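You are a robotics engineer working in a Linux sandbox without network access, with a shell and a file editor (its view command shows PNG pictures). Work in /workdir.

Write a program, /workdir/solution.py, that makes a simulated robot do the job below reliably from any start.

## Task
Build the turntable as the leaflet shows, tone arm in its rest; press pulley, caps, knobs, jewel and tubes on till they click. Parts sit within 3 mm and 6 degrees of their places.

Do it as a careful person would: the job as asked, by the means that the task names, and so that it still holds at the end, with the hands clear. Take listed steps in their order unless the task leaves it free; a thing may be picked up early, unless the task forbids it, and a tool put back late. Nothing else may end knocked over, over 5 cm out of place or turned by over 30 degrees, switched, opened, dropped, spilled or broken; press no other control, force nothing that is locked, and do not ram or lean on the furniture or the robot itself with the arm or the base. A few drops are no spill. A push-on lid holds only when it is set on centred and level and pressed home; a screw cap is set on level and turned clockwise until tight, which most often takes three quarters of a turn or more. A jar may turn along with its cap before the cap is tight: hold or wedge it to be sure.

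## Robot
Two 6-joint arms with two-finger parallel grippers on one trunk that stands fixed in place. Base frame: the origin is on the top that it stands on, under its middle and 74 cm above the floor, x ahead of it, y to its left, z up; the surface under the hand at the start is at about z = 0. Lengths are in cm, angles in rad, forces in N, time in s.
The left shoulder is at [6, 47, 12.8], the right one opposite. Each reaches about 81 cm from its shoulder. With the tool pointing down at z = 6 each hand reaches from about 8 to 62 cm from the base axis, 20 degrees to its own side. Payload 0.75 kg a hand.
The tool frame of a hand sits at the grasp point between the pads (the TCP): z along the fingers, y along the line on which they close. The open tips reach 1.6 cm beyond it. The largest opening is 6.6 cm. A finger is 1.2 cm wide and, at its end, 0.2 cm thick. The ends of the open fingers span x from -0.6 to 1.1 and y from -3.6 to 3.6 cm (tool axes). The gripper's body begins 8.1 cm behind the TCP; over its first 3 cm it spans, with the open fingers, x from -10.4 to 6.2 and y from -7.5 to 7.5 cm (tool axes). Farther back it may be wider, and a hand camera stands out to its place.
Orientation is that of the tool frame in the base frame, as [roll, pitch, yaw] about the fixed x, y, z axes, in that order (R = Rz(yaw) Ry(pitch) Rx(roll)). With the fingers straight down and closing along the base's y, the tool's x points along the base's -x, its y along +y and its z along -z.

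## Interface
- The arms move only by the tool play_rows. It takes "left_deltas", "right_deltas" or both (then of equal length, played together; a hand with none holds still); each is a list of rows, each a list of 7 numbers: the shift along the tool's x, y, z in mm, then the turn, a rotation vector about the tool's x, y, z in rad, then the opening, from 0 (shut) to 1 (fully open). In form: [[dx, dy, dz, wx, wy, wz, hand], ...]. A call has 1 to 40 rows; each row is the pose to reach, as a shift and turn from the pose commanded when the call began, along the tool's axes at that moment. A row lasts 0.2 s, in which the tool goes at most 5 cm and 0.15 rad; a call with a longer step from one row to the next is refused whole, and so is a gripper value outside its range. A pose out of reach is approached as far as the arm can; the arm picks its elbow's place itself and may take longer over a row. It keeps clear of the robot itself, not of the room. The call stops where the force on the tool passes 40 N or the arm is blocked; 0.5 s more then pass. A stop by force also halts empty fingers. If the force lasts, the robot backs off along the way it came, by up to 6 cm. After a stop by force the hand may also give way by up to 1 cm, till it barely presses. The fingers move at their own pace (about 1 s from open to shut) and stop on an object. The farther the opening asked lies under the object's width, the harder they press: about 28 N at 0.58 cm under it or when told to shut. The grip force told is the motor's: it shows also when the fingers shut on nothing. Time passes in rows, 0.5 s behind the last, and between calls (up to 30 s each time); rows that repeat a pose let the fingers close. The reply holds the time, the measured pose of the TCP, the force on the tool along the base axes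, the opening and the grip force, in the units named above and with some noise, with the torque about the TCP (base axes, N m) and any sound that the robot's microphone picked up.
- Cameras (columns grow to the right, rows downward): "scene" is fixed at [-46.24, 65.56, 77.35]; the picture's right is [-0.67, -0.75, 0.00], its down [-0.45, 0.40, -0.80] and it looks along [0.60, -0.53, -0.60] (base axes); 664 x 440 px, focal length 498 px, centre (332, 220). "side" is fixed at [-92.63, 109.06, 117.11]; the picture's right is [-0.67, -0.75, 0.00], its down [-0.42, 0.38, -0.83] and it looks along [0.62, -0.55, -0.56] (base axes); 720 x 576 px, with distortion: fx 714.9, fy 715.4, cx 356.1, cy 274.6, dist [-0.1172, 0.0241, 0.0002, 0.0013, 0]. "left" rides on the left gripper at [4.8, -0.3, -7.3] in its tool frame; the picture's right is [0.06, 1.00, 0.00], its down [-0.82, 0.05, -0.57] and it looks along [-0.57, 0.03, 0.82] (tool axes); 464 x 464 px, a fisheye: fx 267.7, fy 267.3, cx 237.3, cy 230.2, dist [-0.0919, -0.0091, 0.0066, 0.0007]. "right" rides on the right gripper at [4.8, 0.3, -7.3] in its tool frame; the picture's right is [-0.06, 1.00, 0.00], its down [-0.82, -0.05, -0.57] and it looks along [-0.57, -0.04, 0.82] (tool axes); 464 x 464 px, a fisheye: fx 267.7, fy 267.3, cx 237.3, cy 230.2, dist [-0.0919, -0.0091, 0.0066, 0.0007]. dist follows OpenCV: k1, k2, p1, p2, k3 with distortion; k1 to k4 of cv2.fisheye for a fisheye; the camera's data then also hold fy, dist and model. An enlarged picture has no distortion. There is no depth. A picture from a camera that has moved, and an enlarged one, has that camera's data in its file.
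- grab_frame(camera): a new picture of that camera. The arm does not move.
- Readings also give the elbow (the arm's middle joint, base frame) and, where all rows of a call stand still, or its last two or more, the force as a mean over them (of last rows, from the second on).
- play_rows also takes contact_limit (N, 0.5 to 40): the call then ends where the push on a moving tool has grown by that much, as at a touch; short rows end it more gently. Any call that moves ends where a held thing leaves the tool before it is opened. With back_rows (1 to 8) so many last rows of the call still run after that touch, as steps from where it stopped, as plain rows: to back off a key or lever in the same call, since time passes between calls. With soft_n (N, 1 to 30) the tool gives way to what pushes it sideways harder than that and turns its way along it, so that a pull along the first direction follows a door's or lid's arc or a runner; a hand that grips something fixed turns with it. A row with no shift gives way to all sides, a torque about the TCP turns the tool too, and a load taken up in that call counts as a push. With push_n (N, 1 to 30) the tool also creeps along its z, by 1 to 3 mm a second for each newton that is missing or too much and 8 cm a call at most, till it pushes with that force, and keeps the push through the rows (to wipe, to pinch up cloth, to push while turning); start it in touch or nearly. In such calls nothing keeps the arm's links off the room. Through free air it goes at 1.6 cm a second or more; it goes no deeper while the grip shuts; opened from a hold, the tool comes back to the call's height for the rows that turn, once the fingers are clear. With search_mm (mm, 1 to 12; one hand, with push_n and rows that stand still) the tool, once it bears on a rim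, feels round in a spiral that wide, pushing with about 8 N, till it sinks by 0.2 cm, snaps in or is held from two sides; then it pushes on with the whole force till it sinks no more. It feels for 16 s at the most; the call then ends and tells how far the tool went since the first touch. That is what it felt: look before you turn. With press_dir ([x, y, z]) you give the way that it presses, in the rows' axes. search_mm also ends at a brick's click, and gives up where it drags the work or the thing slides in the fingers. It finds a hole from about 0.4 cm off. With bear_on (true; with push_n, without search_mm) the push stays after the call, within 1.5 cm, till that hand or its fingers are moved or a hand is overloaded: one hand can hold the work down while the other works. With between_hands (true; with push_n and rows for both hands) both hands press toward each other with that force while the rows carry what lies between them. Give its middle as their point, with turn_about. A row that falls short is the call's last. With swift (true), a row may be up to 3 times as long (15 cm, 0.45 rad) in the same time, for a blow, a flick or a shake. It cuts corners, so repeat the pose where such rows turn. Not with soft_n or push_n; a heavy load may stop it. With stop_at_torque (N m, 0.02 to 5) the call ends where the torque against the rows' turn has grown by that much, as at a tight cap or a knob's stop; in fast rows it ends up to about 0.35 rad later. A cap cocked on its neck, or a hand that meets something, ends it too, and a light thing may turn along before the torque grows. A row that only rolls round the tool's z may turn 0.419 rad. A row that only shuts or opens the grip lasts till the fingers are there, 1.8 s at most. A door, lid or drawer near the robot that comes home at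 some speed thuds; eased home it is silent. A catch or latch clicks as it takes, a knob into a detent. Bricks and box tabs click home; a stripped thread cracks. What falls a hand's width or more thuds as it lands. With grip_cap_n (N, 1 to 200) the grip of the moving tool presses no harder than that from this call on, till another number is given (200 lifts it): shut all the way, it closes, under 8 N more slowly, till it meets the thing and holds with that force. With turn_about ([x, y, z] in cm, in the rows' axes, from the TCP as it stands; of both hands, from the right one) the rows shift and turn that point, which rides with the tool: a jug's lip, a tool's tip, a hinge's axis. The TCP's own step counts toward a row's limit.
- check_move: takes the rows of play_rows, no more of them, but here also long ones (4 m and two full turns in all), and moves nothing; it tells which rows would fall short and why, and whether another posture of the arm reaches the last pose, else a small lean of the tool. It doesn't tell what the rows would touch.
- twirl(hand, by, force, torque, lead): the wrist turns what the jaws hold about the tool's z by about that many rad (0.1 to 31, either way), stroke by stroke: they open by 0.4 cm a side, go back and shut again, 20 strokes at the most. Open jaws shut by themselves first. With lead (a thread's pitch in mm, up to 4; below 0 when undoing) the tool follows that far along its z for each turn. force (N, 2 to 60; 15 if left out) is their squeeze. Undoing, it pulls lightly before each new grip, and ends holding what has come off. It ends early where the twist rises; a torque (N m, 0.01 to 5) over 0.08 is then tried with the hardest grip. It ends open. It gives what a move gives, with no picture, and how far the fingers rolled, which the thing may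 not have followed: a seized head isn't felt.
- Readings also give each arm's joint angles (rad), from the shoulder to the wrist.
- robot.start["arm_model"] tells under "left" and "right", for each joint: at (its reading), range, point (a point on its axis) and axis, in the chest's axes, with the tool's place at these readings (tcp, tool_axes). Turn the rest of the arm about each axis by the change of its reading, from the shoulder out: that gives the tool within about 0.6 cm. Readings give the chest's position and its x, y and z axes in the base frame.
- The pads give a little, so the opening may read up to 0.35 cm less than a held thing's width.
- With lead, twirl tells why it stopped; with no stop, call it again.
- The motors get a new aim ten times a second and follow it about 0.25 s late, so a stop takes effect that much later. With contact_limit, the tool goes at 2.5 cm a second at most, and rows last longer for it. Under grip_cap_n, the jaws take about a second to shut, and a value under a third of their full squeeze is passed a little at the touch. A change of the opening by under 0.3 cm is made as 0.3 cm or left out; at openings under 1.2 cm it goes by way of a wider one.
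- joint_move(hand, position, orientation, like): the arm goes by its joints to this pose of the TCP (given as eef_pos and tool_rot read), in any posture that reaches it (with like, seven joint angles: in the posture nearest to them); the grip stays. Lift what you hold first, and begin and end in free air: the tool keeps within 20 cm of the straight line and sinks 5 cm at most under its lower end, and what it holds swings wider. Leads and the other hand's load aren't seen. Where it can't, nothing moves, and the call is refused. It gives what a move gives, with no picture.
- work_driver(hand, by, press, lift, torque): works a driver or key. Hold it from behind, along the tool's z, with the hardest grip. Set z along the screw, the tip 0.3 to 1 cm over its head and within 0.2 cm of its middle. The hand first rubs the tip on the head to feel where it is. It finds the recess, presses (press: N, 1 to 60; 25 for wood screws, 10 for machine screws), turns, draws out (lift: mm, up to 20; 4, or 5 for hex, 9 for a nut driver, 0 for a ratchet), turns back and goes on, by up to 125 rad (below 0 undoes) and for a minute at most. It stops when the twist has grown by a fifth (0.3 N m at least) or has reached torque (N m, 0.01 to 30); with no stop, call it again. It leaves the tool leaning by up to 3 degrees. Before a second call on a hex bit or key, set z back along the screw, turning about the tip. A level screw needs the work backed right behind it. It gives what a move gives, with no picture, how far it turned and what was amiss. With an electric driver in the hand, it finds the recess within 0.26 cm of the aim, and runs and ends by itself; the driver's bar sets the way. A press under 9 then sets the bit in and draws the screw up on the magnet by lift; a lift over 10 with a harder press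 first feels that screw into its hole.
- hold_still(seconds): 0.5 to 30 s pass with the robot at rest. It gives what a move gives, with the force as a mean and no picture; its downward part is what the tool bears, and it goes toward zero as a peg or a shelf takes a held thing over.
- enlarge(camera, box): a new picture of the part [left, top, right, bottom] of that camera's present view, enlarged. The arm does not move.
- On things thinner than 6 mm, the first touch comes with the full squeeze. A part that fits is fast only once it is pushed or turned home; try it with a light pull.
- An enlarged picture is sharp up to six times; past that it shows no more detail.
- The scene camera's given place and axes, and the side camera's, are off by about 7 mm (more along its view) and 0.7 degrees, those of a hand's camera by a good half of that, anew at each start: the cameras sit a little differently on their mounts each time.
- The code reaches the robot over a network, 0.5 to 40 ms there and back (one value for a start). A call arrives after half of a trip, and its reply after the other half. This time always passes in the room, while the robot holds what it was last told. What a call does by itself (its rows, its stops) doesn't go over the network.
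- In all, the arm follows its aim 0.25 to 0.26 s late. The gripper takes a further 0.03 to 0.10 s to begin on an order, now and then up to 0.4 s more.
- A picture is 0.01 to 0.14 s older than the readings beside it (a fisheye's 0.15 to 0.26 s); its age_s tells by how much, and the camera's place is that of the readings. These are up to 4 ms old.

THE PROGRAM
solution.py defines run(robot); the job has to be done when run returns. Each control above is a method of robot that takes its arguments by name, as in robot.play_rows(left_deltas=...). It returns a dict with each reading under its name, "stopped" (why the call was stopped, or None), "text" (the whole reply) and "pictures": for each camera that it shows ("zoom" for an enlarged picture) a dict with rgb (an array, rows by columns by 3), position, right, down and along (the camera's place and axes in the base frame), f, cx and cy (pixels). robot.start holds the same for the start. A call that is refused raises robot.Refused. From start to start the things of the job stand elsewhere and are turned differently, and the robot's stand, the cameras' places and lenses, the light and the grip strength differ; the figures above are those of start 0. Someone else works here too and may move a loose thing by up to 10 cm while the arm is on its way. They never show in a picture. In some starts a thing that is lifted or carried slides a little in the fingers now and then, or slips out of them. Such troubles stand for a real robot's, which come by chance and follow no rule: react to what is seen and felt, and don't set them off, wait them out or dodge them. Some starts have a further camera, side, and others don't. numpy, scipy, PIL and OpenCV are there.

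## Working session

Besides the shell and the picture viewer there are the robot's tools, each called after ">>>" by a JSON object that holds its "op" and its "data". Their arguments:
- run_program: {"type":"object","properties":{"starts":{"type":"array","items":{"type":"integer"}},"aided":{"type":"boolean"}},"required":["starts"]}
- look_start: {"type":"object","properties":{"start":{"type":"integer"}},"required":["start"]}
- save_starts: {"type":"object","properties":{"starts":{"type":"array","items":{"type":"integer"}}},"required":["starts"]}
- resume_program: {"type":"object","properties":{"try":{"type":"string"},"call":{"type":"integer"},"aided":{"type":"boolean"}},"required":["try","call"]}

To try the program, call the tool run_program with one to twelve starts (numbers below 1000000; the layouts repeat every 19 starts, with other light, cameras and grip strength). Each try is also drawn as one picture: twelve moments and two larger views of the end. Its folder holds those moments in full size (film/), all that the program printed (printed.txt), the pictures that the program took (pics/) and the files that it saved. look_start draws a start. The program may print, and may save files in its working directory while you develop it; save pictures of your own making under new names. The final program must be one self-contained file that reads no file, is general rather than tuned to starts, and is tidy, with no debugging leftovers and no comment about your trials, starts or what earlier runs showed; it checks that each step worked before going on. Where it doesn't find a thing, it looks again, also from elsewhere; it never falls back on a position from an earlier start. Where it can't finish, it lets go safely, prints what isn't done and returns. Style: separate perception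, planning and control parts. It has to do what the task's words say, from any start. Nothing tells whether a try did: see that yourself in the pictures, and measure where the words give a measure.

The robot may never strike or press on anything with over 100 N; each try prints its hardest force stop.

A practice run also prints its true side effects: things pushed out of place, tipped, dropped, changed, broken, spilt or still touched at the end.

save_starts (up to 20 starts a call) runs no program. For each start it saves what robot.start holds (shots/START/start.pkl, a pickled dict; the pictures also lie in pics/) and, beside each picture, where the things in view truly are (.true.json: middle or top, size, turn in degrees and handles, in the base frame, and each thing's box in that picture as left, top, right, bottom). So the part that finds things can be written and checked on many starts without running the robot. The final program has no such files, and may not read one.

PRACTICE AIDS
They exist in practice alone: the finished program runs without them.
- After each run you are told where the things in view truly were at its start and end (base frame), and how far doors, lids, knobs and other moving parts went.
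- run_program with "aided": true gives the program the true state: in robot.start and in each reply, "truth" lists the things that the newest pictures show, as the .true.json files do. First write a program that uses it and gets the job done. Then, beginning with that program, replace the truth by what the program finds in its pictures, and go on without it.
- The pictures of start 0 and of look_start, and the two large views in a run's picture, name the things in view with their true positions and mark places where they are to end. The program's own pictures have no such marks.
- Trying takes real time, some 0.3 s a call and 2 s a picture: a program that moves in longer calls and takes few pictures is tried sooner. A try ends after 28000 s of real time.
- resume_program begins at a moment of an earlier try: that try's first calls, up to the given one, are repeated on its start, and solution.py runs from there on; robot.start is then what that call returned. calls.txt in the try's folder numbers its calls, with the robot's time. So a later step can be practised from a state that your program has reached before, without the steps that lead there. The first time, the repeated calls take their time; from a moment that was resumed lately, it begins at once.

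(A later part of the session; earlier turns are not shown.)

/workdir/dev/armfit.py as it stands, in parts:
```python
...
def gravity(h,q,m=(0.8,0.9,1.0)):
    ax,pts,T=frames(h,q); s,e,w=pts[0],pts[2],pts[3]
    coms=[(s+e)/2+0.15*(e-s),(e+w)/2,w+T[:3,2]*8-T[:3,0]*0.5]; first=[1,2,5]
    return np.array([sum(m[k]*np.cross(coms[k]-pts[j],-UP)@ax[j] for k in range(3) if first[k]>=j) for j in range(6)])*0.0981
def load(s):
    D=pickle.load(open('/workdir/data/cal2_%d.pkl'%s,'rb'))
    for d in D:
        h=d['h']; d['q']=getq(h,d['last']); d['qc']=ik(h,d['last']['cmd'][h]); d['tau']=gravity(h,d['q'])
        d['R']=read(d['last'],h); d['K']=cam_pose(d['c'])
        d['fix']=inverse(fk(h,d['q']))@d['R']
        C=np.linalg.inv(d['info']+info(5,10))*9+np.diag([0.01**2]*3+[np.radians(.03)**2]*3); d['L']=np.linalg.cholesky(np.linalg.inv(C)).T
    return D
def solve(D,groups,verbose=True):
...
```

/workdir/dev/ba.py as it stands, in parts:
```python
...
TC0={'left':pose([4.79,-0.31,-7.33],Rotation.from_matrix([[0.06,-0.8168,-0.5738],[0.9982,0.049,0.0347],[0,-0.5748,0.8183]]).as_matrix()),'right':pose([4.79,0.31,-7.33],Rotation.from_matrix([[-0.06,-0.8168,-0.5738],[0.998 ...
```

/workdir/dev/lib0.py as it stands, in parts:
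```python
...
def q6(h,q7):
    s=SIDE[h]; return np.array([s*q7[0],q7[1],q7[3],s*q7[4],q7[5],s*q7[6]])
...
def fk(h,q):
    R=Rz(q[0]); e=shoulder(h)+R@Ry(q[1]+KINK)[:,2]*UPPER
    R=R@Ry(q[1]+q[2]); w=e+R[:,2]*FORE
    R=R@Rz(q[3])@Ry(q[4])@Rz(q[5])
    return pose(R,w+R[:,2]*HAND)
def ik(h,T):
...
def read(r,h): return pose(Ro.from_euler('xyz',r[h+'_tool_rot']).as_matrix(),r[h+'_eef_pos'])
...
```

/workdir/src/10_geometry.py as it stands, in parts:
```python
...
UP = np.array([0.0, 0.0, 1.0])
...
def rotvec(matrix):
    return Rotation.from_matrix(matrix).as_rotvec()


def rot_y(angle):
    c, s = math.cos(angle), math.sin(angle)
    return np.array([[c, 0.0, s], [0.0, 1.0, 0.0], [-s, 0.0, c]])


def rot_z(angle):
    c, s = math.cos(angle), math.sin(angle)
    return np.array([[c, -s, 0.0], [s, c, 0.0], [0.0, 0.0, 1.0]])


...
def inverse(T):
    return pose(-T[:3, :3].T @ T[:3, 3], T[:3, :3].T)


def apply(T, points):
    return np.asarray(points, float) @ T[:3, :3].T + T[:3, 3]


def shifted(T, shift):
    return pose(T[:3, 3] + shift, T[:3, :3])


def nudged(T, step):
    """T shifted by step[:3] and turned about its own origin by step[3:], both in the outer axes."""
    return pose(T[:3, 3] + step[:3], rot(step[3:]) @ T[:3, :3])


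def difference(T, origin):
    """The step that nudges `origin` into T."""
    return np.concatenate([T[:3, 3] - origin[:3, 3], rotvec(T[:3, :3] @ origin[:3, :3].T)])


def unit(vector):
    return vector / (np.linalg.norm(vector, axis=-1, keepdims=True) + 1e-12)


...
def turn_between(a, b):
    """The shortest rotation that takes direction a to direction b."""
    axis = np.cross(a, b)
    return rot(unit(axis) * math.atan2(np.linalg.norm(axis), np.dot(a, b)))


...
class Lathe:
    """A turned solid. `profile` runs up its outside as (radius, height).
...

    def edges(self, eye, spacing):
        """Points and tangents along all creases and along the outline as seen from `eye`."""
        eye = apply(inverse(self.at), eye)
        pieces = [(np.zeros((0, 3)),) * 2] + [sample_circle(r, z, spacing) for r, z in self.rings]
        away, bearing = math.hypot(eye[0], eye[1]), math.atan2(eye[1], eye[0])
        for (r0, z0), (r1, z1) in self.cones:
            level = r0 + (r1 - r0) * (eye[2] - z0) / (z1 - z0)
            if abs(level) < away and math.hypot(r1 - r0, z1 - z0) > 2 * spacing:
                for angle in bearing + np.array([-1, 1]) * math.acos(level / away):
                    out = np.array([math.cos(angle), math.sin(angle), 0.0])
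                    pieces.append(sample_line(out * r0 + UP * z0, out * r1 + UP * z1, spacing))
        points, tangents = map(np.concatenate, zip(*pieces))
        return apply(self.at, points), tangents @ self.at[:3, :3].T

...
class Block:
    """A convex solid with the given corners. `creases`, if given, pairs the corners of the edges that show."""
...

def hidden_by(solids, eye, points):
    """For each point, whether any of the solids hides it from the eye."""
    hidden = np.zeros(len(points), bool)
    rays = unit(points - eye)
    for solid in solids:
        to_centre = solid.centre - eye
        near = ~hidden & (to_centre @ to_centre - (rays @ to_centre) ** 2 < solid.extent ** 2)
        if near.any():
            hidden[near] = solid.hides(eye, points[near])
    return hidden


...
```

```bash
cd /workdir && cat > /tmp/f3.py <<'EOF'
exec(open('/workdir/dev/armfit.py').read())
for run in ('007_start1','007_start14','006_start1','008_start1'):
  log=pickle.load(open(f'/workdir/runs/{run}/log.pkl','rb'))
  for h in ('left','right'):
    rows=[];prev=None
    for n,k,r in log[1:]:
        if h+'_eef_pos' not in r: continue
        q=ik(h,read(r,h)); qc=ik(h,r['cmd'][h])
        if q is None or qc is None: continue
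        if prev is not None and (k.get('hand')==h or h+'_deltas' in k): rows.append((q-prev,qc-q,gravity(h,q),np.full(6,n=='joint_move')))
        prev=q
    DQ,E,G,JM=map(np.array,zip(*rows)); out=''
    for j in range(6):
        for sg in (1,-1):
            m=sg*DQ[:,j]>np.radians(.15)
            if m.sum()<4: out+=' | ---'; continue
            g=G[m,j]-[0,7,4.2,0,0,0][j]; e=np.degrees(E[m,j]); A=np.c_[np.ones(m.sum()),g]
            x=np.linalg.solve(A.T@A+np.diag([0,1e-2]),A.T@e); out+=(' |' if sg>0 else '')+' %.2f%s~%.2f'%(x[0],('%+.2fg'%x[1] if j in(1,2,3,4) else ''),(e-A@x).std())
    print(run[3:],h[0],out)
for s in range(19):
    st=pickle.load(open(f'/workdir/shots/{s}/start.pkl','rb'))
    print(s,[np.abs(difference(fk(h,q6(h,st[h+'_joint angles'])),read(st,h))).max().round(2) for h in ('left','right')],st['chest position'],st['left_eef_pos'],st['right_eef_pos'])
EOF
python3 /tmp/f3.py
```

```text
_start1 l  | 0.23~0.15 -0.21~0.15 | -0.34-0.06g~0.21 -1.61-0.20g~0.11 | -0.02+0.37g~0.15 -1.09+1.13g~0.43 | 0.14-0.69g~0.14 -0.10-0.84g~0.13 | 0.11-1.07g~0.29 -0.15-0.91g~0.20 | 0.34~0.17 -0.39~0.16
_start1 r  | 0.27~0.12 -0.29~0.11 | -0.29-0.05g~0.18 -1.56-0.18g~0.12 | -0.22+0.66g~0.23 -1.13-0.35g~0.28 | 0.14-1.01g~0.16 -0.16-1.23g~0.15 | 0.18-0.29g~0.19 -0.09-1.01g~0.17 | 0.40~0.13 -0.39~0.19
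_start14 l  | 0.35~0.12 -0.30~0.14 | -0.34-0.05g~0.30 -1.51-0.16g~0.12 | -0.26+0.67g~0.24 -1.12+0.36g~0.36 | 0.20-0.87g~0.17 -0.16-0.94g~0.17 | 0.28-1.48g~0.22 0.05-1.49g~0.21 | 0.34~0.22 -0.30~0.20
_start14 r  | 0.33~0.12 -0.35~0.07 | -0.25-0.06g~0.19 -1.58-0.18g~0.10 | -0.12+0.41g~0.23 -1.26+0.51g~0.32 | 0.11-0.78g~0.14 -0.16-0.97g~0.13 | 0.16+0.18g~0.23 -0.02-0.91g~0.16 | 0.45~0.18 -0.40~0.16
_start1 l  | -0.19~0.96 -0.50~1.02 | -0.35-0.39g~1.53 -1.57-0.20g~0.28 | 0.16-2.77g~1.14 0.79-6.20g~1.51 | -0.32-5.92g~0.53 0.08+0.71g~0.26 | -1.94+6.42g~1.47 -2.45+6.08g~1.60 | -0.62~1.80 -1.62~3.15
_start1 r  | 0.05~0.42 -0.03~0.38 | -0.24-0.87g~5.96 -1.38-0.12g~0.26 | 0.22-0.94g~2.12 3.26-15.71g~4.49 | -0.11+1.54g~0.37 0.13+2.43g~0.90 | -5.97+19.07g~4.51 -5.40+15.19g~5.08 | 1.39~5.34 0.73~2.82
_start1 l  | 0.14~0.22 -0.24~0.11 | -0.35-0.09g~0.12 -1.64-0.21g~0.15 | -0.10-0.11g~0.23 -1.14-0.68g~0.32 | 0.14+0.08g~0.25 -0.12-0.13g~0.20 | 0.21+0.12g~0.24 -0.06-0.58g~0.17 | 0.31~0.28 -0.38~0.30
_start1 r  | 0.27~0.17 0.18~0.94 | -0.30-0.07g~0.23 -1.47-0.18g~0.27 | -0.13-0.17g~0.25 -1.15+0.00g~0.31 | -0.11-1.03g~1.01 0.22-0.73g~1.22 | 0.23-0.61g~0.32 -0.22-0.25g~0.21 | 0.31~1.30 -0.15~0.96
0 [np.float64(0.05), np.float64(0.07)] [-0.01, 0.0, 12.8] [32.1, 14.84, 22.98] [27.89, -7.13, 25.24]
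1 [np.float64(0.05), np.float64(0.04)] [-0.01, 0.0, 12.81] [39.53, 46.86, 25.1] [31.03, -34.93, 25.8]
2 [np.float64(0.02), np.float64(0.03)] [0.01, -0.01, 12.82] [34.9, 4.84, 22.69] [39.42, -46.98, 21.96]
3 [np.float64(0.07), np.float64(0.03)] [0.02, 0.01, 12.81] [28.57, 4.08, 26.72] [29.76, -29.46, 34.04]
4 [np.float64(0.06), np.float64(0.02)] [-0.01, -0.0, 12.78] [33.82, 9.79, 22.83] [33.72, -24.63, 23.0]
5 [np.float64(0.07), np.float64(0.06)] [-0.0, 0.0, 12.79] [39.54, 46.87, 24.68] [35.74, -37.27, 25.39]
6 [np.float64(0.05), np.float64(0.03)] [0.01, 0.0, 12.79] [39.61, 47.02, 28.88] [29.26, -36.31, 29.59]
7 [np.float64(0.02), np.float64(0.06)] [0.01, 0.0, 12.82] [34.89, 5.2, 22.74] [30.8, -17.16, 22.97]
8 [np.float64(0.06), np.float64(0.05)] [0.0, -0.0, 12.79] [28.71, 2.7, 26.17] [35.83, -21.49, 23.08]
9 [np.float64(0.04), np.float64(0.03)] [0.01, 0.0, 12.8] [31.42, 16.12, 23.01] [39.41, -47.15, 22.29]
10 [np.float64(0.05), np.float64(0.04)] [-0.0, 0.0, 12.8] [34.49, 7.1, 22.78] [34.57, -23.31, 22.96]
11 [np.float64(0.04), np.float64(0.03)] [0.01, -0.02, 12.8] [39.56, 46.78, 26.39] [31.44, -27.6, 27.02]
12 [np.float64(0.04), np.float64(0.04)] [-0.0, -0.01, 12.79] [32.92, 12.72, 22.85] [29.48, -19.59, 28.8]
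13 [np.float64(0.04), np.float64(0.04)] [-0.02, -0.02, 12.8] [28.62, 2.87, 22.86] [26.18, -32.76, 34.2]
14 [np.float64(0.03), np.float64(0.04)] [0.0, 0.02, 12.8] [39.62, 46.83, 27.33] [31.19, -32.67, 28.03]
15 [np.float64(0.04), np.float64(0.02)] [-0.01, -0.01, 12.81] [39.58, 47.15, 27.47] [26.62, -36.03, 28.21]
16 [np.float64(0.05), np.float64(0.04)] [-0.0, -0.0, 12.8] [28.74, 1.09, 22.85] [31.51, -27.47, 25.21]
17 [np.float64(0.03), np.float64(0.02)] [-0.01, 0.0, 12.79] [32.02, 15.01, 26.18] [32.1, -14.37, 22.91]
18 [np.float64(0.06), np.float64(0.03)] [0.0, -0.0, 12.8] [34.96, 4.31, 22.73] [31.26, -27.85, 32.24]
```

```bash
cd /workdir && cat > /tmp/f3.py <<'EOF'
exec(open('/workdir/dev/armfit.py').read())
for run in ('006_start1','008_start1'):
  log=pickle.load(open(f'/workdir/runs/{run}/log.pkl','rb')); c=0
  for n,k,r in log[1:]:
    for h in ('left','right'):
        if h+'_eef_pos' not in r or not (k.get('hand')==h or h+'_deltas' in k): continue
        q=ik(h,read(r,h)); qc=ik(h,r['cmd'][h])
        if qc is None or np.abs(np.degrees(qc-q)).max()>3:
            c+=1
            if c<9: print(run,r['n'],n,h,np.degrees(q).round(0),None if qc is None else np.degrees(qc-q).round(1),r[h+'_eef_pos'],r['cmd'][h][:3,3].round(1),r['stopped'],[l for l in r['text'].split('\n') if not l.startswith(('left_','right_','time','chest','left joints','right joints'))])
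EOF
python3 /tmp/f3.py
```

```text
006_start1 32 play_rows left [-52. -36. 149.   6.  65. -72.] [-0.2  1.5  2.2  0.5 -3.9 -0.8] [16.85, 35.79, 8.96] [16.9 35.8  7.6] None ["left hand out of reach, approached as far as the arm can: row 4 (row 4: the arm would meet the robot's body; short by 1.5 cm and 0.0 rad)"]
006_start1 33 play_rows left [-52. -36. 149.   6.  65. -72.] [-0.3  3.3  4.2  1.1 -8.  -1.7] [16.85, 35.79, 8.94] [16.9 35.8  6.1] None ["left hand out of reach, approached as far as the arm can: row 1 (row 1: the arm would meet the robot's body; short by 1.3 cm and 0.0 rad)"]
006_start1 36 play_rows left [ -97.  -34.  149.   28.   80. -123.] [-1.7  3.9  3.1  1.4 -5.8 -5.4] [13.73, 35.11, 10.9] [13.6 34.8  8.5] None []
006_start1 37 play_rows left [ -99.  -31.  150.   29.   77. -126.] [-2.   6.   5.1  2.4 -8.9 -8.1] [13.54, 34.31, 9.86] [13.4 34.4  6.2] None ["left hand out of reach, approached as far as the arm can: row 1 (row 1: the arm would meet the robot's body; short by 0.7 cm and 0.0 rad)"]
006_start1 40 play_rows left [ -96.  -39.  133.   28.  100. -111.] [-2.7  0.5  5.  -0.2 -4.7 -5.9] [14.07, 35.01, 20.71] [13.6 34.8 18. ] None []
006_start1 103 play_rows right [ 87. -45. 150.  -5.  74.  71.] [  0.3   5.1   6.8  -0.6 -12.    2.2] [8.41, -34.51, 10.81] [  8.4 -34.3   6.4] None ["right hand out of reach, approached as far as the arm can: row 3 (row 3: the arm would meet the robot's body; short by 1.6 cm and 0.0 rad)"]
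006_start1 104 play_rows right [ 87. -45. 150.  -5.  74.  71.] [  0.7  14.   12.5  -2.1 -26.8   5.3] [8.43, -34.51, 10.77] [  8.4 -34.1   2. ] None ["right hand out of reach, approached as far as the arm can: row 1 (row 1: the arm would meet the robot's body; short by 2.2 cm and 0.0 rad)"]
006_start1 107 play_rows right [141. -43. 144. -25.  98. 124.] [  0.8  11.2  12.4  -1.  -21.2  12.1] [5.63, -35.82, 16.01] [  5.1 -35.3   7.4] None []
008_start1 3 play_rows right [ 68. -25. 111.  -5.   6.   5.] [ 0.  -0.9 -0.2  5.3 -0.6 -5.4] [22.37, -7.6, 43.94] [22. -8. 45.] None []
008_start1 5 joint_move right [ 68. -25. 111.  -5.   6.   5.] [ 0.  -0.9 -0.2  5.3 -0.6 -5.4] [22.37, -7.6, 43.94] [22. -8. 45.] None []
008_start1 6 play_rows right [ 68. -25. 111.  -3.   6.   3.] [ 0.  -0.9 -0.2  3.3 -0.6 -2.9] [22.29, -7.59, 43.98] [22. -8. 45.] None []
008_start1 8 joint_move right [ 68. -25. 111.   3.   5.  87.] [ 0.2 -0.9 -0.3 -2.8 -0.3  3.2] [22.23, -7.53, 43.96] [22. -8. 45.] None []
008_start1 9 play_rows right [ 67. -25. 111.   3.   5.  87.] [ 0.2 -0.9 -0.3 -3.  -0.4  3.4] [22.24, -7.54, 43.94] [22. -8. 45.] None []
```

```bash
cd /workdir && python3 - <<'EOF'
s=open('src/10_geometry.py').read()
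s=s.replace('''    def edges(self, eye, spacing):
        """Points and tangents along all creases''','''    def moved(self, T):
        return Lathe(self.profile, self.rings, T @ self.at)

    def edges(self, eye, spacing):
        """Points and tangents along all creases''')
s=s.replace('''    def edges(self, eye, spacing):
        pieces = [sample_line''','''    def moved(self, T):
        return Block(apply(T, self.corners), self.creases)

    def edges(self, eye, spacing):
        pieces = [sample_line''')
s=s.replace('''def hidden_by(''','''def rod(start, end, radius):
    along = np.subtract(end, start)
    return Lathe([(radius, 0.0), (radius, np.linalg.norm(along))], [], pose(start, turn_between(UP, unit(along))))


def hidden_by(''')
open('src/10_geometry.py','w').write(s)
EOF
cat > src/18_arm.py <<'EOF'
# =============================================================================
# The robot: kinematics of an arm, and the shape of a hand
# =============================================================================

SIDES = ("left", "right")
SHOULDER = {"left": np.array([6.0, 47.0, 12.8]), "right": np.array([6.0, -47.0, 12.8])}
UPPER_ARM, ELBOW_KINK = math.hypot(30.0, 5.955), math.atan2(5.955, 30.0)
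FOREARM, WRIST_TO_TOOL = 30.0, 19.97

# Joints: waist, shoulder, elbow, forearm roll, wrist pitch, wrist roll. The limits leave room for calibration.
JOINT_LOW = np.array([-2.9, -1.7, 0.42, -2.9, 0.2, -2.9])
JOINT_HIGH = np.array([2.9, 1.19, 2.9, 2.9, 2.14, 2.9])


def joint_frames(side, q):
    """The axis of each joint, a point on that axis, and the tool's pose."""
    waist = rot_z(q[0])
    elbow = SHOULDER[side] + waist @ rot_y(q[1] + ELBOW_KINK)[:, 2] * UPPER_ARM
    forearm = waist @ rot_y(q[1] + q[2]) @ rot_z(q[3])
    wrist = elbow + forearm[:, 2] * FOREARM
    tool = forearm @ rot_y(q[4]) @ rot_z(q[5])
    axes = np.array([UP, waist[:, 1], waist[:, 1], forearm[:, 2], forearm[:, 1], tool[:, 2]])
    points = np.array([SHOULDER[side], SHOULDER[side], elbow, wrist, wrist, wrist])
    return axes, points, pose(wrist + tool[:, 2] * WRIST_TO_TOOL, tool)


def tool_pose(side, q):
    return joint_frames(side, q)[2]


def joints_for(side, T):
    """The joint angles that give a tool pose; the arm is left stretched towards a pose that is too far."""
    wrist = T[:3, 3] - WRIST_TO_TOOL * T[:3, 2] - SHOULDER[side]
    waist, out = math.atan2(wrist[1], wrist[0]), math.hypot(wrist[0], wrist[1])
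    cosine = min(max((wrist @ wrist - UPPER_ARM ** 2 - FOREARM ** 2) / (2 * UPPER_ARM * FOREARM), -1.0), 1.0)
    bend = math.acos(cosine)
    lean = math.atan2(out, wrist[2]) - math.atan2(FOREARM * math.sin(bend), UPPER_ARM + FOREARM * cosine)
    M = (rot_z(waist) @ rot_y(lean + bend)).T @ T[:3, :3]
    return np.array([waist, lean - ELBOW_KINK, bend + ELBOW_KINK, math.atan2(M[1, 2], M[0, 2]),
                     math.acos(min(max(M[2, 2], -1.0), 1.0)), math.atan2(M[2, 1], -M[2, 0])])


def within_limits(q):
    return bool(np.all((q > JOINT_LOW) & (q < JOINT_HIGH)))


def gravity_load(side, q):
    """Roughly the torque (N m) that the arm's own weight puts on each joint."""
    axes, points, tool = joint_frames(side, q)
    shoulder, elbow, wrist = points[1:4]
    links = [(0.8, shoulder + 0.65 * (elbow - shoulder), 2), (0.9, (elbow + wrist) / 2, 3),
             (1.0, wrist + 8 * tool[:3, 2] - 0.5 * tool[:3, 0], 6)]
    load = np.zeros(6)
    for mass, centre, joints in links:
        lever = centre - points[:joints]
        load[:joints] += 0.0981 * mass * (axes[:joints, 1] * lever[:, 0] - axes[:joints, 0] * lever[:, 1])
    return load


def hand_down(position, heading, tilt=0.0):
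    """A tool pose with the fingers down, the camera looking towards `heading`, and the tips swung that way."""
    return pose(position, rot_z(heading) @ rot_y(math.pi - tilt))


def heading_to(side, point):
    return math.atan2(point[1] - SHOULDER[side][1], point[0] - SHOULDER[side][0])


EOF
cat > src/60_control.py <<'EOF'
# =============================================================================
# Control: driving one arm
# =============================================================================

# How far (degrees) a joint's aim must lead it to move it forward or backward, and the same per N m of load.
LEAD_FORWARD = np.radians([[0.28, 0.08, -0.15, 0.14, 0.2, 0.37], [0.0, -0.055, 0.0, -0.9, -1.0, 0.0]])
LEAD_BACKWARD = np.radians([[-0.28, -0.31, -1.13, -0.14, -0.08, -0.37], [0.0, -0.18, 0.0, -0.9, -1.0, 0.0]])
JOINT_TOLERANCE = np.radians([0.03, 0.03, 0.05, 0.08, 0.08, 0.2])


class Arm:
    """Drives an arm by its joints, making up for their friction and sag. Poses given and returned are true ones."""

    def __init__(self, robot, side, model):
        self.robot, self.side, self.model = robot, side, model
        self.aim = None
        self.jaws = 1.0
        self.trim = np.zeros((2, 6))
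        self.note(robot.start)

    def note(self, reply):
        side = self.side
        self.reply = reply
        self.read = joints_for(side, pose(reply[f"{side}_eef_pos"],
                                          Rotation.from_euler("xyz", reply[f"{side}_tool_rot"]).as_matrix()))
        self.opening = reply[f"{side}_opening"]

    @property
    def joints(self):
        return self.model.true_joints(self.read)

    @property
    def pose(self):
        return tool_pose(self.side, self.joints)

    def lead(self, q, forward):
        load = gravity_load(self.side, q)
        return np.where(forward, LEAD_FORWARD[0] + LEAD_FORWARD[1] * load + self.trim[0],
                        LEAD_BACKWARD[0] + LEAD_BACKWARD[1] * load + self.trim[1])

    def jump(self, q):
        """Go to these joint readings in the robot's own way, which also makes the arm's aim known."""
        T = tool_pose(self.side, q)
        flip = -1.0 if self.side == "left" else 1.0
        like = [flip * q[0], q[1], 0.0, q[2], flip * q[3], q[4], flip * q[5]]
        self.note(self.robot.joint_move(hand=self.side, position=T[:3, 3].tolist(), like=np.array(like).tolist(),
                                        orientation=Rotation.from_matrix(T[:3, :3]).as_euler("xyz").tolist()))
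        self.aim = q.copy()

    def rows_to(self, aims):
        back = inverse(tool_pose(self.side, self.aim))
        steps = [back @ tool_pose(self.side, aim) for aim in aims]
        return [(10 * step[:3, 3]).tolist() + rotvec(step[:3, :3]).tolist() + [self.jaws] for step in steps]

    def play(self, aims, **options):
        for first in range(0, len(aims), 40):
            batch = aims[first:first + 40]
            self.note(self.robot.play_rows(**{f"{self.side}_deltas": self.rows_to(batch)}, **options))
            self.aim = batch[-1]

    def follow(self, path, rest=1):
        """Run through true joint angles, a row each."""
        at, aim, aims = self.read, self.aim, []
        for q in map(self.model.read_joints, path):
            moves = np.abs(q - at) > JOINT_TOLERANCE
            forward = q > at
            aim, at = np.where(moves, q + self.lead(q, forward), aim), np.where(moves, q, at)
            aims.append(aim)
        self.play(aims + [aim] * rest)


EOF
cat > dev/build.sh <<'EOF'
#!/bin/bash
# build.sh [extra files...] : concatenates src (and extras) into solution.py
cd /workdir; cat src/*.py "$@" > solution.py; python3 -c "import ast;ast.parse(open('solution.py').read())"
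EOF
chmod +x dev/build.sh
cat > exp/e5.py <<'EOF'
import pickle
class M0:
    def true_joints(s,q): return q
    def read_joints(s,q): return q
def run(robot):
    A={h:Arm(robot,h,M0()) for h in SIDES}; rng=np.random.default_rng(1); out=[]; chk=[]
    for h,a in A.items(): a.jump(joints_for(h,hand_down(SHOULDER[h]*[1,1,0]+[24,0,28],0.01)))
    a=A['right']
    for r in (11,13,15,17,20,23):
        for tilt in (-0.6,-0.4,-0.2,0,0.2,0.4):
            for roll in (0,45,90,135,165):
                T=hand_down(SHOULDER['right']*[1,1,0]+rot_z(1.0)@[r,0,2.0],1.0,tilt); T=T@pose(rotation=rot_z(np.radians(roll))); q=joints_for('right',T)
                t=robot.check_move(right_deltas=a.rows_to([q]))['text']; chk.append((r,tilt,roll,q,t))
    print(chk[0][-1]); print(chk[-3][-1])
    def line(h,P,Q,step):
        n=max(1,int(np.ceil(np.linalg.norm(Q[:3,3]-P[:3,3])/step)),int(np.ceil(np.linalg.norm(difference(Q,P)[3:])/0.1))); d=difference(Q,P)
        return [joints_for(h,nudged(P,d*i/n)) for i in range(1,n+1)]
    for k in range(16):
        h=SIDES[k%2]; a=A[h]; s=1 if h=='left' else -1
        p=np.array([rng.uniform(20,40),s*rng.uniform(5,50),18]); T=hand_down(p,heading_to(h,p)+rng.uniform(-1.5,1.5),rng.choice([0,0,0.3]))
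        if not within_limits(joints_for(h,T)): continue
        def go(Q,step,tag):
            q0=a.read.copy(); a.follow(line(h,a.pose,Q,step)); out.append((k,h,tag,q0,joints_for(h,Q),a.read.copy(),a.aim.copy(),difference(a.pose,Q)))
        go(shifted(T,[0,0,5]),3,'over'); go(T,2,'hover')
        U=shifted(T,[*rng.normal(size=2)*0.15,-1.0]); go(U,0.5,'near')
        for i in range(3): U=shifted(U,[0,0,-0.15]); go(U,1,'creep%d'%i)
        for i in range(2): go(U,1,'same%d'%i)
        go(shifted(U,[0,0,-2]),0.25,'slow'); go(shifted(T,[0,0,6]),3,'up')
    pickle.dump((chk,out),open('log.pkl','wb'))
EOF
dev/build.sh exp/e5.py
```

```text
(no output)
```

>>> {"op": "run_program", "data": {"starts": [1]}}

```text
start 1: the program ran to its end; ended at 234 s after 342 calls; force stops 0; side effects: none; picture: runs/009_start1/film.png
truly, at the start (base frame, cm): turntable plinth middle [31.6, -2.3, 5.5], turned -92.0 degrees; motor middle [23.4, 26.9, 2.3], turned -127.0 degrees; idler wheel middle [14.6, 2.2, 0.5], turned 172.0 degrees; thrust bearing middle [16.2, 26.1, 0.6], turned -74.0 degrees; drive drum middle [16.9, 35.8, 1.3], turned 58.0 degrees; platter middle [41.1, 33.9, 1.9], turned -103.0 degrees; counterweight middle [8.5, -15.9, 0.7], turned 97.0 degrees; arm rest middle [55.0, -29.9, 2.9], turned -40.0 degrees; arm pillar middle [35.4, -32.5, 2.9], turned 100.0 degrees; capacitor middle [9.5, -20.4, 1.9], turned 125.0 degrees; tone arm middle [24.4, -40.0, 1.6], turned -171.0 degrees; motor pulley middle [8.4, -34.3, 0.7], turned 110.0 degrees; idler cap middle [34.4, -51.9, 0.6], turned 56.0 degrees; spindle cap middle [60.2, -29.3, 0.7], turned -126.0 degrees; lamp jewel middle [44.7, -24.7, 0.7], turned 111.0 degrees; plain knob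 middle [41.3, -29.6, 0.9], turned 76.0 degrees
truly, at the end (base frame, cm): turntable plinth middle [31.6, -2.3, 5.5], turned -92.0 degrees; motor middle [23.4, 26.9, 2.3], turned -127.0 degrees; idler wheel middle [14.6, 2.2, 0.5], turned 172.0 degrees; thrust bearing middle [16.2, 26.1, 0.6], turned -74.0 degrees; drive drum middle [16.9, 35.8, 1.3], turned 58.0 degrees; platter middle [41.1, 33.9, 1.9], turned -103.0 degrees; counterweight middle [8.5, -15.9, 0.7], turned 97.0 degrees; arm rest middle [55.0, -29.9, 2.9], turned -40.0 degrees; arm pillar middle [35.4, -32.5, 2.9], turned 100.0 degrees; capacitor middle [9.5, -20.4, 1.9], turned 125.0 degrees; tone arm middle [24.4, -40.0, 1.6], turned -171.0 degrees; motor pulley middle [8.4, -34.3, 0.7], turned 110.0 degrees; idler cap middle [34.4, -51.9, 0.6], turned 56.0 degrees; spindle cap middle [60.2, -29.3, 0.7], turned -126.0 degrees; lamp jewel middle [44.7, -24.7, 0.7], turned 111.0 degrees; plain knob middle [41.3, -29.6, 0.9], turned 76.0 degrees
right hand would fall short: row 1 (row 1: the arm would meet the robot's body; short by 9.9 cm and 0.332 rad; no clear posture reaches the last pose from here)
every row is in reach
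```

```bash
cd /workdir && cat > /tmp/f3.py <<'EOF'
import pickle,numpy as np,re
np.set_printoptions(precision=2,suppress=True,linewidth=200)
chk,out=pickle.load(open('runs/009_start1/log.pkl','rb'))
for r in (11,13,15,17,20,23):
    print(r,' | '.join(' '.join(('ok' if 'every' in t else re.search(r'short by ([\d.]+)',t).group(1)).rjust(4) for rr,tt,roll,q,t in chk if rr==r and tt==tilt)+' e%d'%np.degrees([q[2] for rr,tt,roll,q,t in chk if rr==r and tt==tilt][0]) for tilt in (-0.6,-0.4,-0.2,0,0.2,0.4)))
print(set(re.sub(r'[\d.]+','N',c[-1]) for c in chk))
for tag in ('over','hover','near','creep0','creep1','creep2','same0','same1','slow','up'):
    E=np.array([o[-1] for o in out if o[2]==tag]); J=np.degrees([o[5]-o[4] for o in out if o[2]==tag])
    print(tag.ljust(7),'xy rms %.2f max %.2f mm; z mean %.2f sd %.2f; rot %.2f'%(10*np.sqrt((E[:,:2]**2).sum(1).mean()),10*np.hypot(E[:,0],E[:,1]).max(),10*E[:,2].mean(),10*E[:,2].std(),np.degrees(np.linalg.norm(E[:,3:],axis=1).mean())),'joint err mean',J.mean(0),'sd',J.std(0))
for o in out[10:30]: print(o[:3],'dq',np.degrees(o[4]-o[3]),'err',np.degrees(o[5]-o[4]),'lag',np.degrees(o[6]-o[5]),10*o[-1][:3])
EOF
python3 /tmp/f3.py
```

```text
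11  9.9  8.8  8.7  9.1  9.7 e146 |  9.5  9.4  9.4  9.7 10.0 e152 |  8.7  9.6 10.0 10.1 10.2 e157 |  8.1  9.4 10.6 10.6 10.5 e163 |  8.3  9.4 11.2 11.1 10.9 e169 |  8.3  9.4 11.6 11.5 11.2 e175
13   ok  7.7  8.5  9.1  9.7 e142 |   ok  7.7  9.3  9.7  9.9 e148 |   ok  7.5 10.0 10.1 10.2 e154 |  2.7  7.8 10.4 10.6 10.5 e160 |  3.8  8.1 10.7 11.0 10.9 e167 |  5.4  8.4 10.7 11.2 11.2 e173
15   ok   ok  8.1  8.8   ok e138 |   ok  0.7  8.1  9.3   ok e144 |   ok  4.3  8.4  9.3  7.9 e150 |   ok  5.6  8.7  9.3  8.6 e157 |  1.3  6.5  9.1  9.5  9.0 e164 |  3.9  7.2  9.6  9.8  9.5 e171
17   ok   ok   ok   ok   ok e134 |   ok   ok   ok   ok   ok e140 |   ok   ok   ok   ok   ok e147 |   ok  2.9  5.6  6.3   ok e154 |  0.9  4.6  7.3  7.5  2.3 e161 |  2.5  6.1  8.2  8.5  7.3 e168
20   ok   ok   ok   ok   ok e127 |   ok   ok   ok   ok   ok e134 |   ok   ok   ok   ok   ok e141 |   ok   ok   ok   ok   ok e148 |   ok   ok  1.2   ok   ok e156 |  1.9  1.2  3.3  5.4  2.5 e163
23   ok   ok   ok   ok   ok e121 |   ok   ok   ok   ok   ok e128 |   ok   ok   ok   ok   ok e135 |   ok   ok   ok   ok   ok e142 |   ok   ok   ok   ok   ok e150 |   ok   ok   ok   ok  2.0 e158
{"right hand would fall short: row N (row N: the arm would meet the robot's body; short by N cm and N rad; no clear posture reaches the last pose from here)", 'every row is in reach', "right hand would fall short: row N (row N: the arm would meet the robot's body; short by N cm and N rad; no clear posture reaches the last pose from here; it does with the tool turned by [-N, -N, N] rad about the base axes)", "right hand would fall short: row N (row N: the arm would meet the robot's body; short by N cm and N rad; no clear posture reaches the last pose from here; it does with the tool turned by [-N, N, N] rad about the base axes)", "right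 hand would fall short: row N (row N: the arm would meet the robot's body; short by N cm and N rad; no clear posture reaches the last pose from here; it does with the tool turned by [N, N, N] rad about the base axes)", "right hand would fall short: row N (row N: the arm would meet the robot's body; short by N cm and N rad; no clear posture reaches the last pose from here; it does with the tool turned by [-N, N, -N] rad about the base axes)", "right hand would fall short: row N (row N: the arm would meet the robot's body; short by N cm and N rad; no clear posture reaches the last pose from here; it does with the tool turned by [-N, -N, -N] rad about the base axes)", "right hand would fall short: row N (row N: the arm would meet the robot's body; short by N cm and N rad; another posture of the arm reaches the last pose)"}
over    xy rms 1.27 max 2.15 mm; z mean 0.34 sd 0.93; rot 0.24 joint err mean [ 0.05 -0.05 -0.01  0.01  0.01  0.05] sd [0.22 0.16 0.22 0.14 0.19 0.23]
hover   xy rms 1.24 max 2.58 mm; z mean 0.85 sd 0.54; rot 0.29 joint err mean [ 0.03 -0.01 -0.15 -0.01  0.03  0.01] sd [0.26 0.23 0.24 0.16 0.25 0.43]
near    xy rms 0.71 max 1.81 mm; z mean 0.26 sd 0.60; rot 0.25 joint err mean [ 0.03 -0.03  0.    0.   -0.06  0.08] sd [0.12 0.12 0.17 0.14 0.22 0.21]
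creep0  xy rms 0.80 max 1.68 mm; z mean 0.40 sd 0.51; rot 0.24 joint err mean [-0.11 -0.02 -0.04  0.09  0.06 -0.12] sd [0.14 0.11 0.11 0.14 0.17 0.22]
creep1  xy rms 0.78 max 1.61 mm; z mean 0.33 sd 0.70; rot 0.24 joint err mean [ 0.01 -0.01 -0.05 -0.04  0.03  0.01] sd [0.17 0.15 0.15 0.13 0.23 0.27]
creep2  xy rms 0.76 max 1.54 mm; z mean 0.21 sd 0.56; rot 0.22 joint err mean [ 0.01  0.01 -0.04 -0.    0.02  0.03] sd [0.12 0.12 0.11 0.12 0.14 0.17]
same0   xy rms 0.71 max 1.14 mm; z mean 0.36 sd 0.68; rot 0.26 joint err mean [-0.04 -0.02 -0.02  0.05  0.01 -0.04] sd [0.13 0.12 0.08 0.16 0.14 0.17]
same1   xy rms 0.74 max 1.45 mm; z mean 0.22 sd 0.62; rot 0.22 joint err mean [-0.03 -0.01 -0.04  0.04  0.03 -0.02] sd [0.12 0.14 0.11 0.1  0.14 0.18]
slow    xy rms 0.97 max 2.06 mm; z mean 0.04 sd 0.69; rot 0.28 joint err mean [ 0.01  0.03 -0.02  0.04 -0.02 -0.01] sd [0.21 0.09 0.17 0.15 0.2  0.19]
up      xy rms 1.49 max 3.34 mm; z mean 0.46 sd 0.79; rot 0.26 joint err mean [-0.08 -0.02 -0.05 -0.01  0.04 -0.12] sd [0.2  0.22 0.22 0.1  0.24 0.35]
(1, 'right', 'over') dq [ 35.95  15.1   -4.     3.04 -28.59 -10.47] err [ 0.18 -0.05 -0.17  0.03 -0.01 -0.07] lag [ 0.1  -0.16 -0.96  0.15 -0.34 -0.3 ] [-0.34  1.34  1.4 ]
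(1, 'right', 'hover') dq [-0.18  1.19  8.54  0.21 -9.49 -0.52] err [-0.   -0.19  0.08 -0.   -0.25 -0.07] lag [-0.28 -0.02 -0.23  0.18 -0.11 -0.12] [0.26 0.14 1.  ]
(1, 'right', 'near') dq [-0.04  0.67  1.33  0.08 -1.65 -0.1 ] err [-0.07 -0.25  0.29 -0.03 -0.4   0.03] lag [-0.21  0.04 -0.44  0.14  0.04 -0.05] [ 0.22 -0.6   0.3 ]
(1, 'right', 'creep0') dq [ 0.07  0.32 -0.07  0.04  0.11 -0.05] err [-0.09 -0.12  0.03  0.08 -0.12 -0.04] lag [ 0.37 -0.09 -1.16  0.02  0.05  0.04] [ 0.42 -0.2   0.8 ]
(1, 'right', 'creep1') dq [ 0.09  0.19  0.19 -0.07 -0.16  0.02] err [ 0.09 -0.18  0.08 -0.06 -0.21  0.1 ] lag [ 0.19 -0.03 -0.23  0.15 -0.15 -0.07] [-0.08  0.4   0.9 ]
(1, 'right', 'creep2') dq [-0.09  0.25  0.13  0.07 -0.08 -0.12] err [ 0.07  0.06 -0.08 -0.15  0.29  0.23] lag [-0.35 -0.27 -0.07  0.22 -0.36 -0.18] [-0.48 -0.3  -0.2 ]
(1, 'right', 'same0') dq [-0.07 -0.06  0.08  0.15 -0.29 -0.23] err [ 0.03 -0.21  0.07  0.11 -0.07  0.06] lag [-0.31 -1.05 -0.22  0.07 -0.28 -0.43] [-0.48  0.3   1.1 ]
(1, 'right', 'same1') dq [-0.03  0.21 -0.07 -0.11  0.07 -0.06] err [-0.05 -0.16 -0.06  0.   -0.07  0.05] lag [-0.23 -0.05 -1.07 -0.1  -0.28 -0.42] [ 0.52 -0.    1.5 ]
(1, 'right', 'slow') dq [ 0.05  1.23  2.82  0.15 -3.75 -0.34] err [ 0.25 -0.16  0.23 -0.19 -0.39  0.16] lag [ 0.02 -0.05 -0.38  0.3   0.04 -0.41] [-0.58  0.9   0.1 ]
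(1, 'right', 'up') dq [ -0.21  -2.79 -15.29  -0.35  18.37   1.06] err [-0.26  0.37 -0.16  0.15 -0.53 -0.22] lag [-0.02 -1.61 -0.97 -0.24  0.45  0.59] [ 3.26  0.74 -0.9 ]
(2, 'left', 'over') dq [ -62.79   28.07  -27.16   16.6     3.58 -124.33] err [-0.18  0.18 -0.15 -0.04  0.27 -0.11] lag [-0.1  -0.43 -0.98 -0.06 -0.1  -0.26] [-1.03 -0.78 -0.4 ]
(2, 'left', 'hover') dq [ 0.18  0.49  8.9   0.04 -9.7   0.11] err [ 0.13  0.22 -0.38 -0.02  0.14 -0.15] lag [ 0.15 -0.46  0.23 -0.08 -0.25 -0.22] [ 1.47 -0.48  0.6 ]
(2, 'left', 'near') dq [-0.02  0.2   1.8   0.02 -1.98  0.26] err [ 0.12  0.01  0.22 -0.06 -0.3   0.14] lag [ 0.05 -0.26 -0.37 -0.05  0.19  0.23] [ 0.47  0.36 -1.2 ]
(2, 'left', 'creep0') dq [-0.12  0.05  0.    0.06  0.02 -0.14] err [ 0.09  0.01  0.11  0.02 -0.09  0.09] lag [-0.37 -0.26 -0.48 -0.13  0.26  0.28] [ 0.37  0.56 -0.6 ]
(2, 'left', 'creep1') dq [-0.09  0.05  0.12 -0.02 -0.19 -0.09] err [ 0.14 -0.06  0.23 -0.06 -0.24  0.16] lag [-0.42 -0.19 -0.38 -0.05  0.13  0.21] [ 0.37  0.66 -0.8 ]
(2, 'left', 'creep2') dq [-0.14  0.11 -0.01  0.06 -0.04 -0.16] err [ 0.   -0.04 -0.1  -0.06  0.08  0.14] lag [-0.28 -0.2  -0.27 -0.05  0.09  0.23] [-0.03 -0.24  0.8 ]
(2, 'left', 'same0') dq [-0.    0.04  0.1   0.06 -0.08 -0.14] err [ 0.01  0.09 -0.01 -0.04  0.23  0.14] lag [-0.29 -0.34 -0.14 -0.07 -0.06  0.23] [-0.53  0.46 -0.5 ]
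(2, 'left', 'same1') dq [-0.01 -0.09  0.01  0.04 -0.23 -0.14] err [ 0.   -0.25  0.25 -0.05 -0.23  0.14] lag [-0.28 -1.14 -0.4  -0.06  0.12  0.23] [-0.43  0.26  0.3 ]
(2, 'left', 'slow') dq [-0.    1.11  2.59  0.05 -3.47 -0.14] err [-0.03  0.07 -0.27 -0.06  0.13  0.22] lag [-0.25 -0.32  0.12 -0.04 -0.24  0.15] [ 0.27 -0.94  0.9 ]
(2, 'left', 'up') dq [ -0.07  -2.13 -15.39   0.06  17.59  -0.33] err [-0.14 -0.27  0.2  -0.11  0.12 -0.2 ] lag [-0.14 -1.1  -1.33  0.    0.05 -0.1 ] [-2.03  0.32  0.7 ]
```

```bash
cd /workdir && cat > /tmp/f3.py <<'EOF'
exec(open('/workdir/dev/armfit.py').read())
log=pickle.load(open('/workdir/runs/007_start1/log.pkl','rb'))
R=[r for n,k,r in log[4:150] if 'right_eef_pos' in r]
np.set_printoptions(precision=4)
for k in ('right_eef_pos','right_tool_rot','right_joint angles','right_elbow','right_opening','right_contact_force'):
    X=np.array([r[k] for r in R]); X=np.abs(X) if 'rot' in k else X; print(k,X.std(0),np.diff(X,axis=0).std(0)/2**.5)
D=load(1); X=np.array([difference(inverse(d['R'])@d['K'],TC0['left']) for d in D[41:77]]); print('cam vs read',X.std(0))
X=np.array([difference(inverse(fk('left',d['q']))@d['K'],TC0['left']) for d in D[41:77]]); print('cam vs joints',X.std(0), X.mean(0))
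print(D[0]['c'])
EOF
python3 /tmp/f3.py
```

```text
right_eef_pos [0.0078 0.0049 0.    ] [0.0022 0.0018 0.    ]
right_tool_rot [0. 0. 0.] [0. 0. 0.]
right_joint angles [0.     0.001  0.     0.0009 0.     0.     0.    ] [0.     0.0002 0.     0.0002 0.     0.     0.    ]
right_elbow [0. 0. 0.] [0. 0. 0.]
right_opening 0.0 0.0
right_contact_force [0.555  0.5844 0.5386] [0.5348 0.5586 0.5422]
cam vs read [0.0184 0.0183 0.017  0.0005 0.0005 0.0005]
cam vs joints [0.018  0.0267 0.0345 0.0001 0.0012 0.0009] [-0.0025 -0.0178  0.0056 -0.0007 -0.0006 -0.0005]
{'position': array([29.33, -0.82, 26.13]), 'right': array([-0.3615,  0.9321,  0.0242]), 'down': array([0.7708, 0.2841, 0.5701]), 'along': array([ 0.5246,  0.2247, -0.8212]), 'f': 267.7, 'cx': 237.3, 'cy': 230.2, 'fy': 267.3, 'dist': array([-0.0919, -0.0091,  0.0066,  0.0007]), 'model': 'fisheye', 'age_s': 0.218, 'file': 'runs/007_start1/pics/006_left.png'}
```

```bash
cd /workdir
cat > exp/e6.py <<'EOF'
import pickle
class M0:
    def true_joints(s,q): return q
    def read_joints(s,q): return q
def run(robot):
    A={h:Arm(robot,h,M0()) for h in SIDES}; out=[]
    park=lambda h: joints_for(h,hand_down(SHOULDER[h]*[1,1,0]+[24,0,28],0.01))
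    for h,a in A.items(): a.jump(park(h))
    for h,a in A.items():
        s=1 if h=='left' else -1
        for p,hd,tilt in (((22,30,30),-55,-0.15),((36,18,30),-125,-0.45),((32,-6,28),95,-0.45),((36,22,32),110,-0.6),((38,50,30),175,-0.7),((28,45,32),0,-0.1),((26,28,32),0,-0.15),((38,52,30),-90,-0.5)):
            T=hand_down(np.array(p)*[1,s,1],np.radians(hd*s),tilt); q=joints_for(h,T)
            if not within_limits(q): print('limit',p,np.degrees(q).round()); q=np.clip(q,JOINT_LOW,JOINT_HIGH)
            a.jump(q); a.note(robot.hold_still(seconds=0.5)); c=robot.grab_frame(camera=h)['pictures'][h]
            c=dict(c); c['png']=cv2.imencode('.png',c.pop('rgb')[...,::-1])[1]
            out.append(dict(h=h,c=c,q=a.read.copy(),op=a.opening,other=A[SIDES[h=='left']].read.copy()))
        a.jump(park(h))
    pickle.dump(out,open('log.pkl','wb'))
EOF
dev/build.sh exp/e6.py
```

```text
(no output)
```

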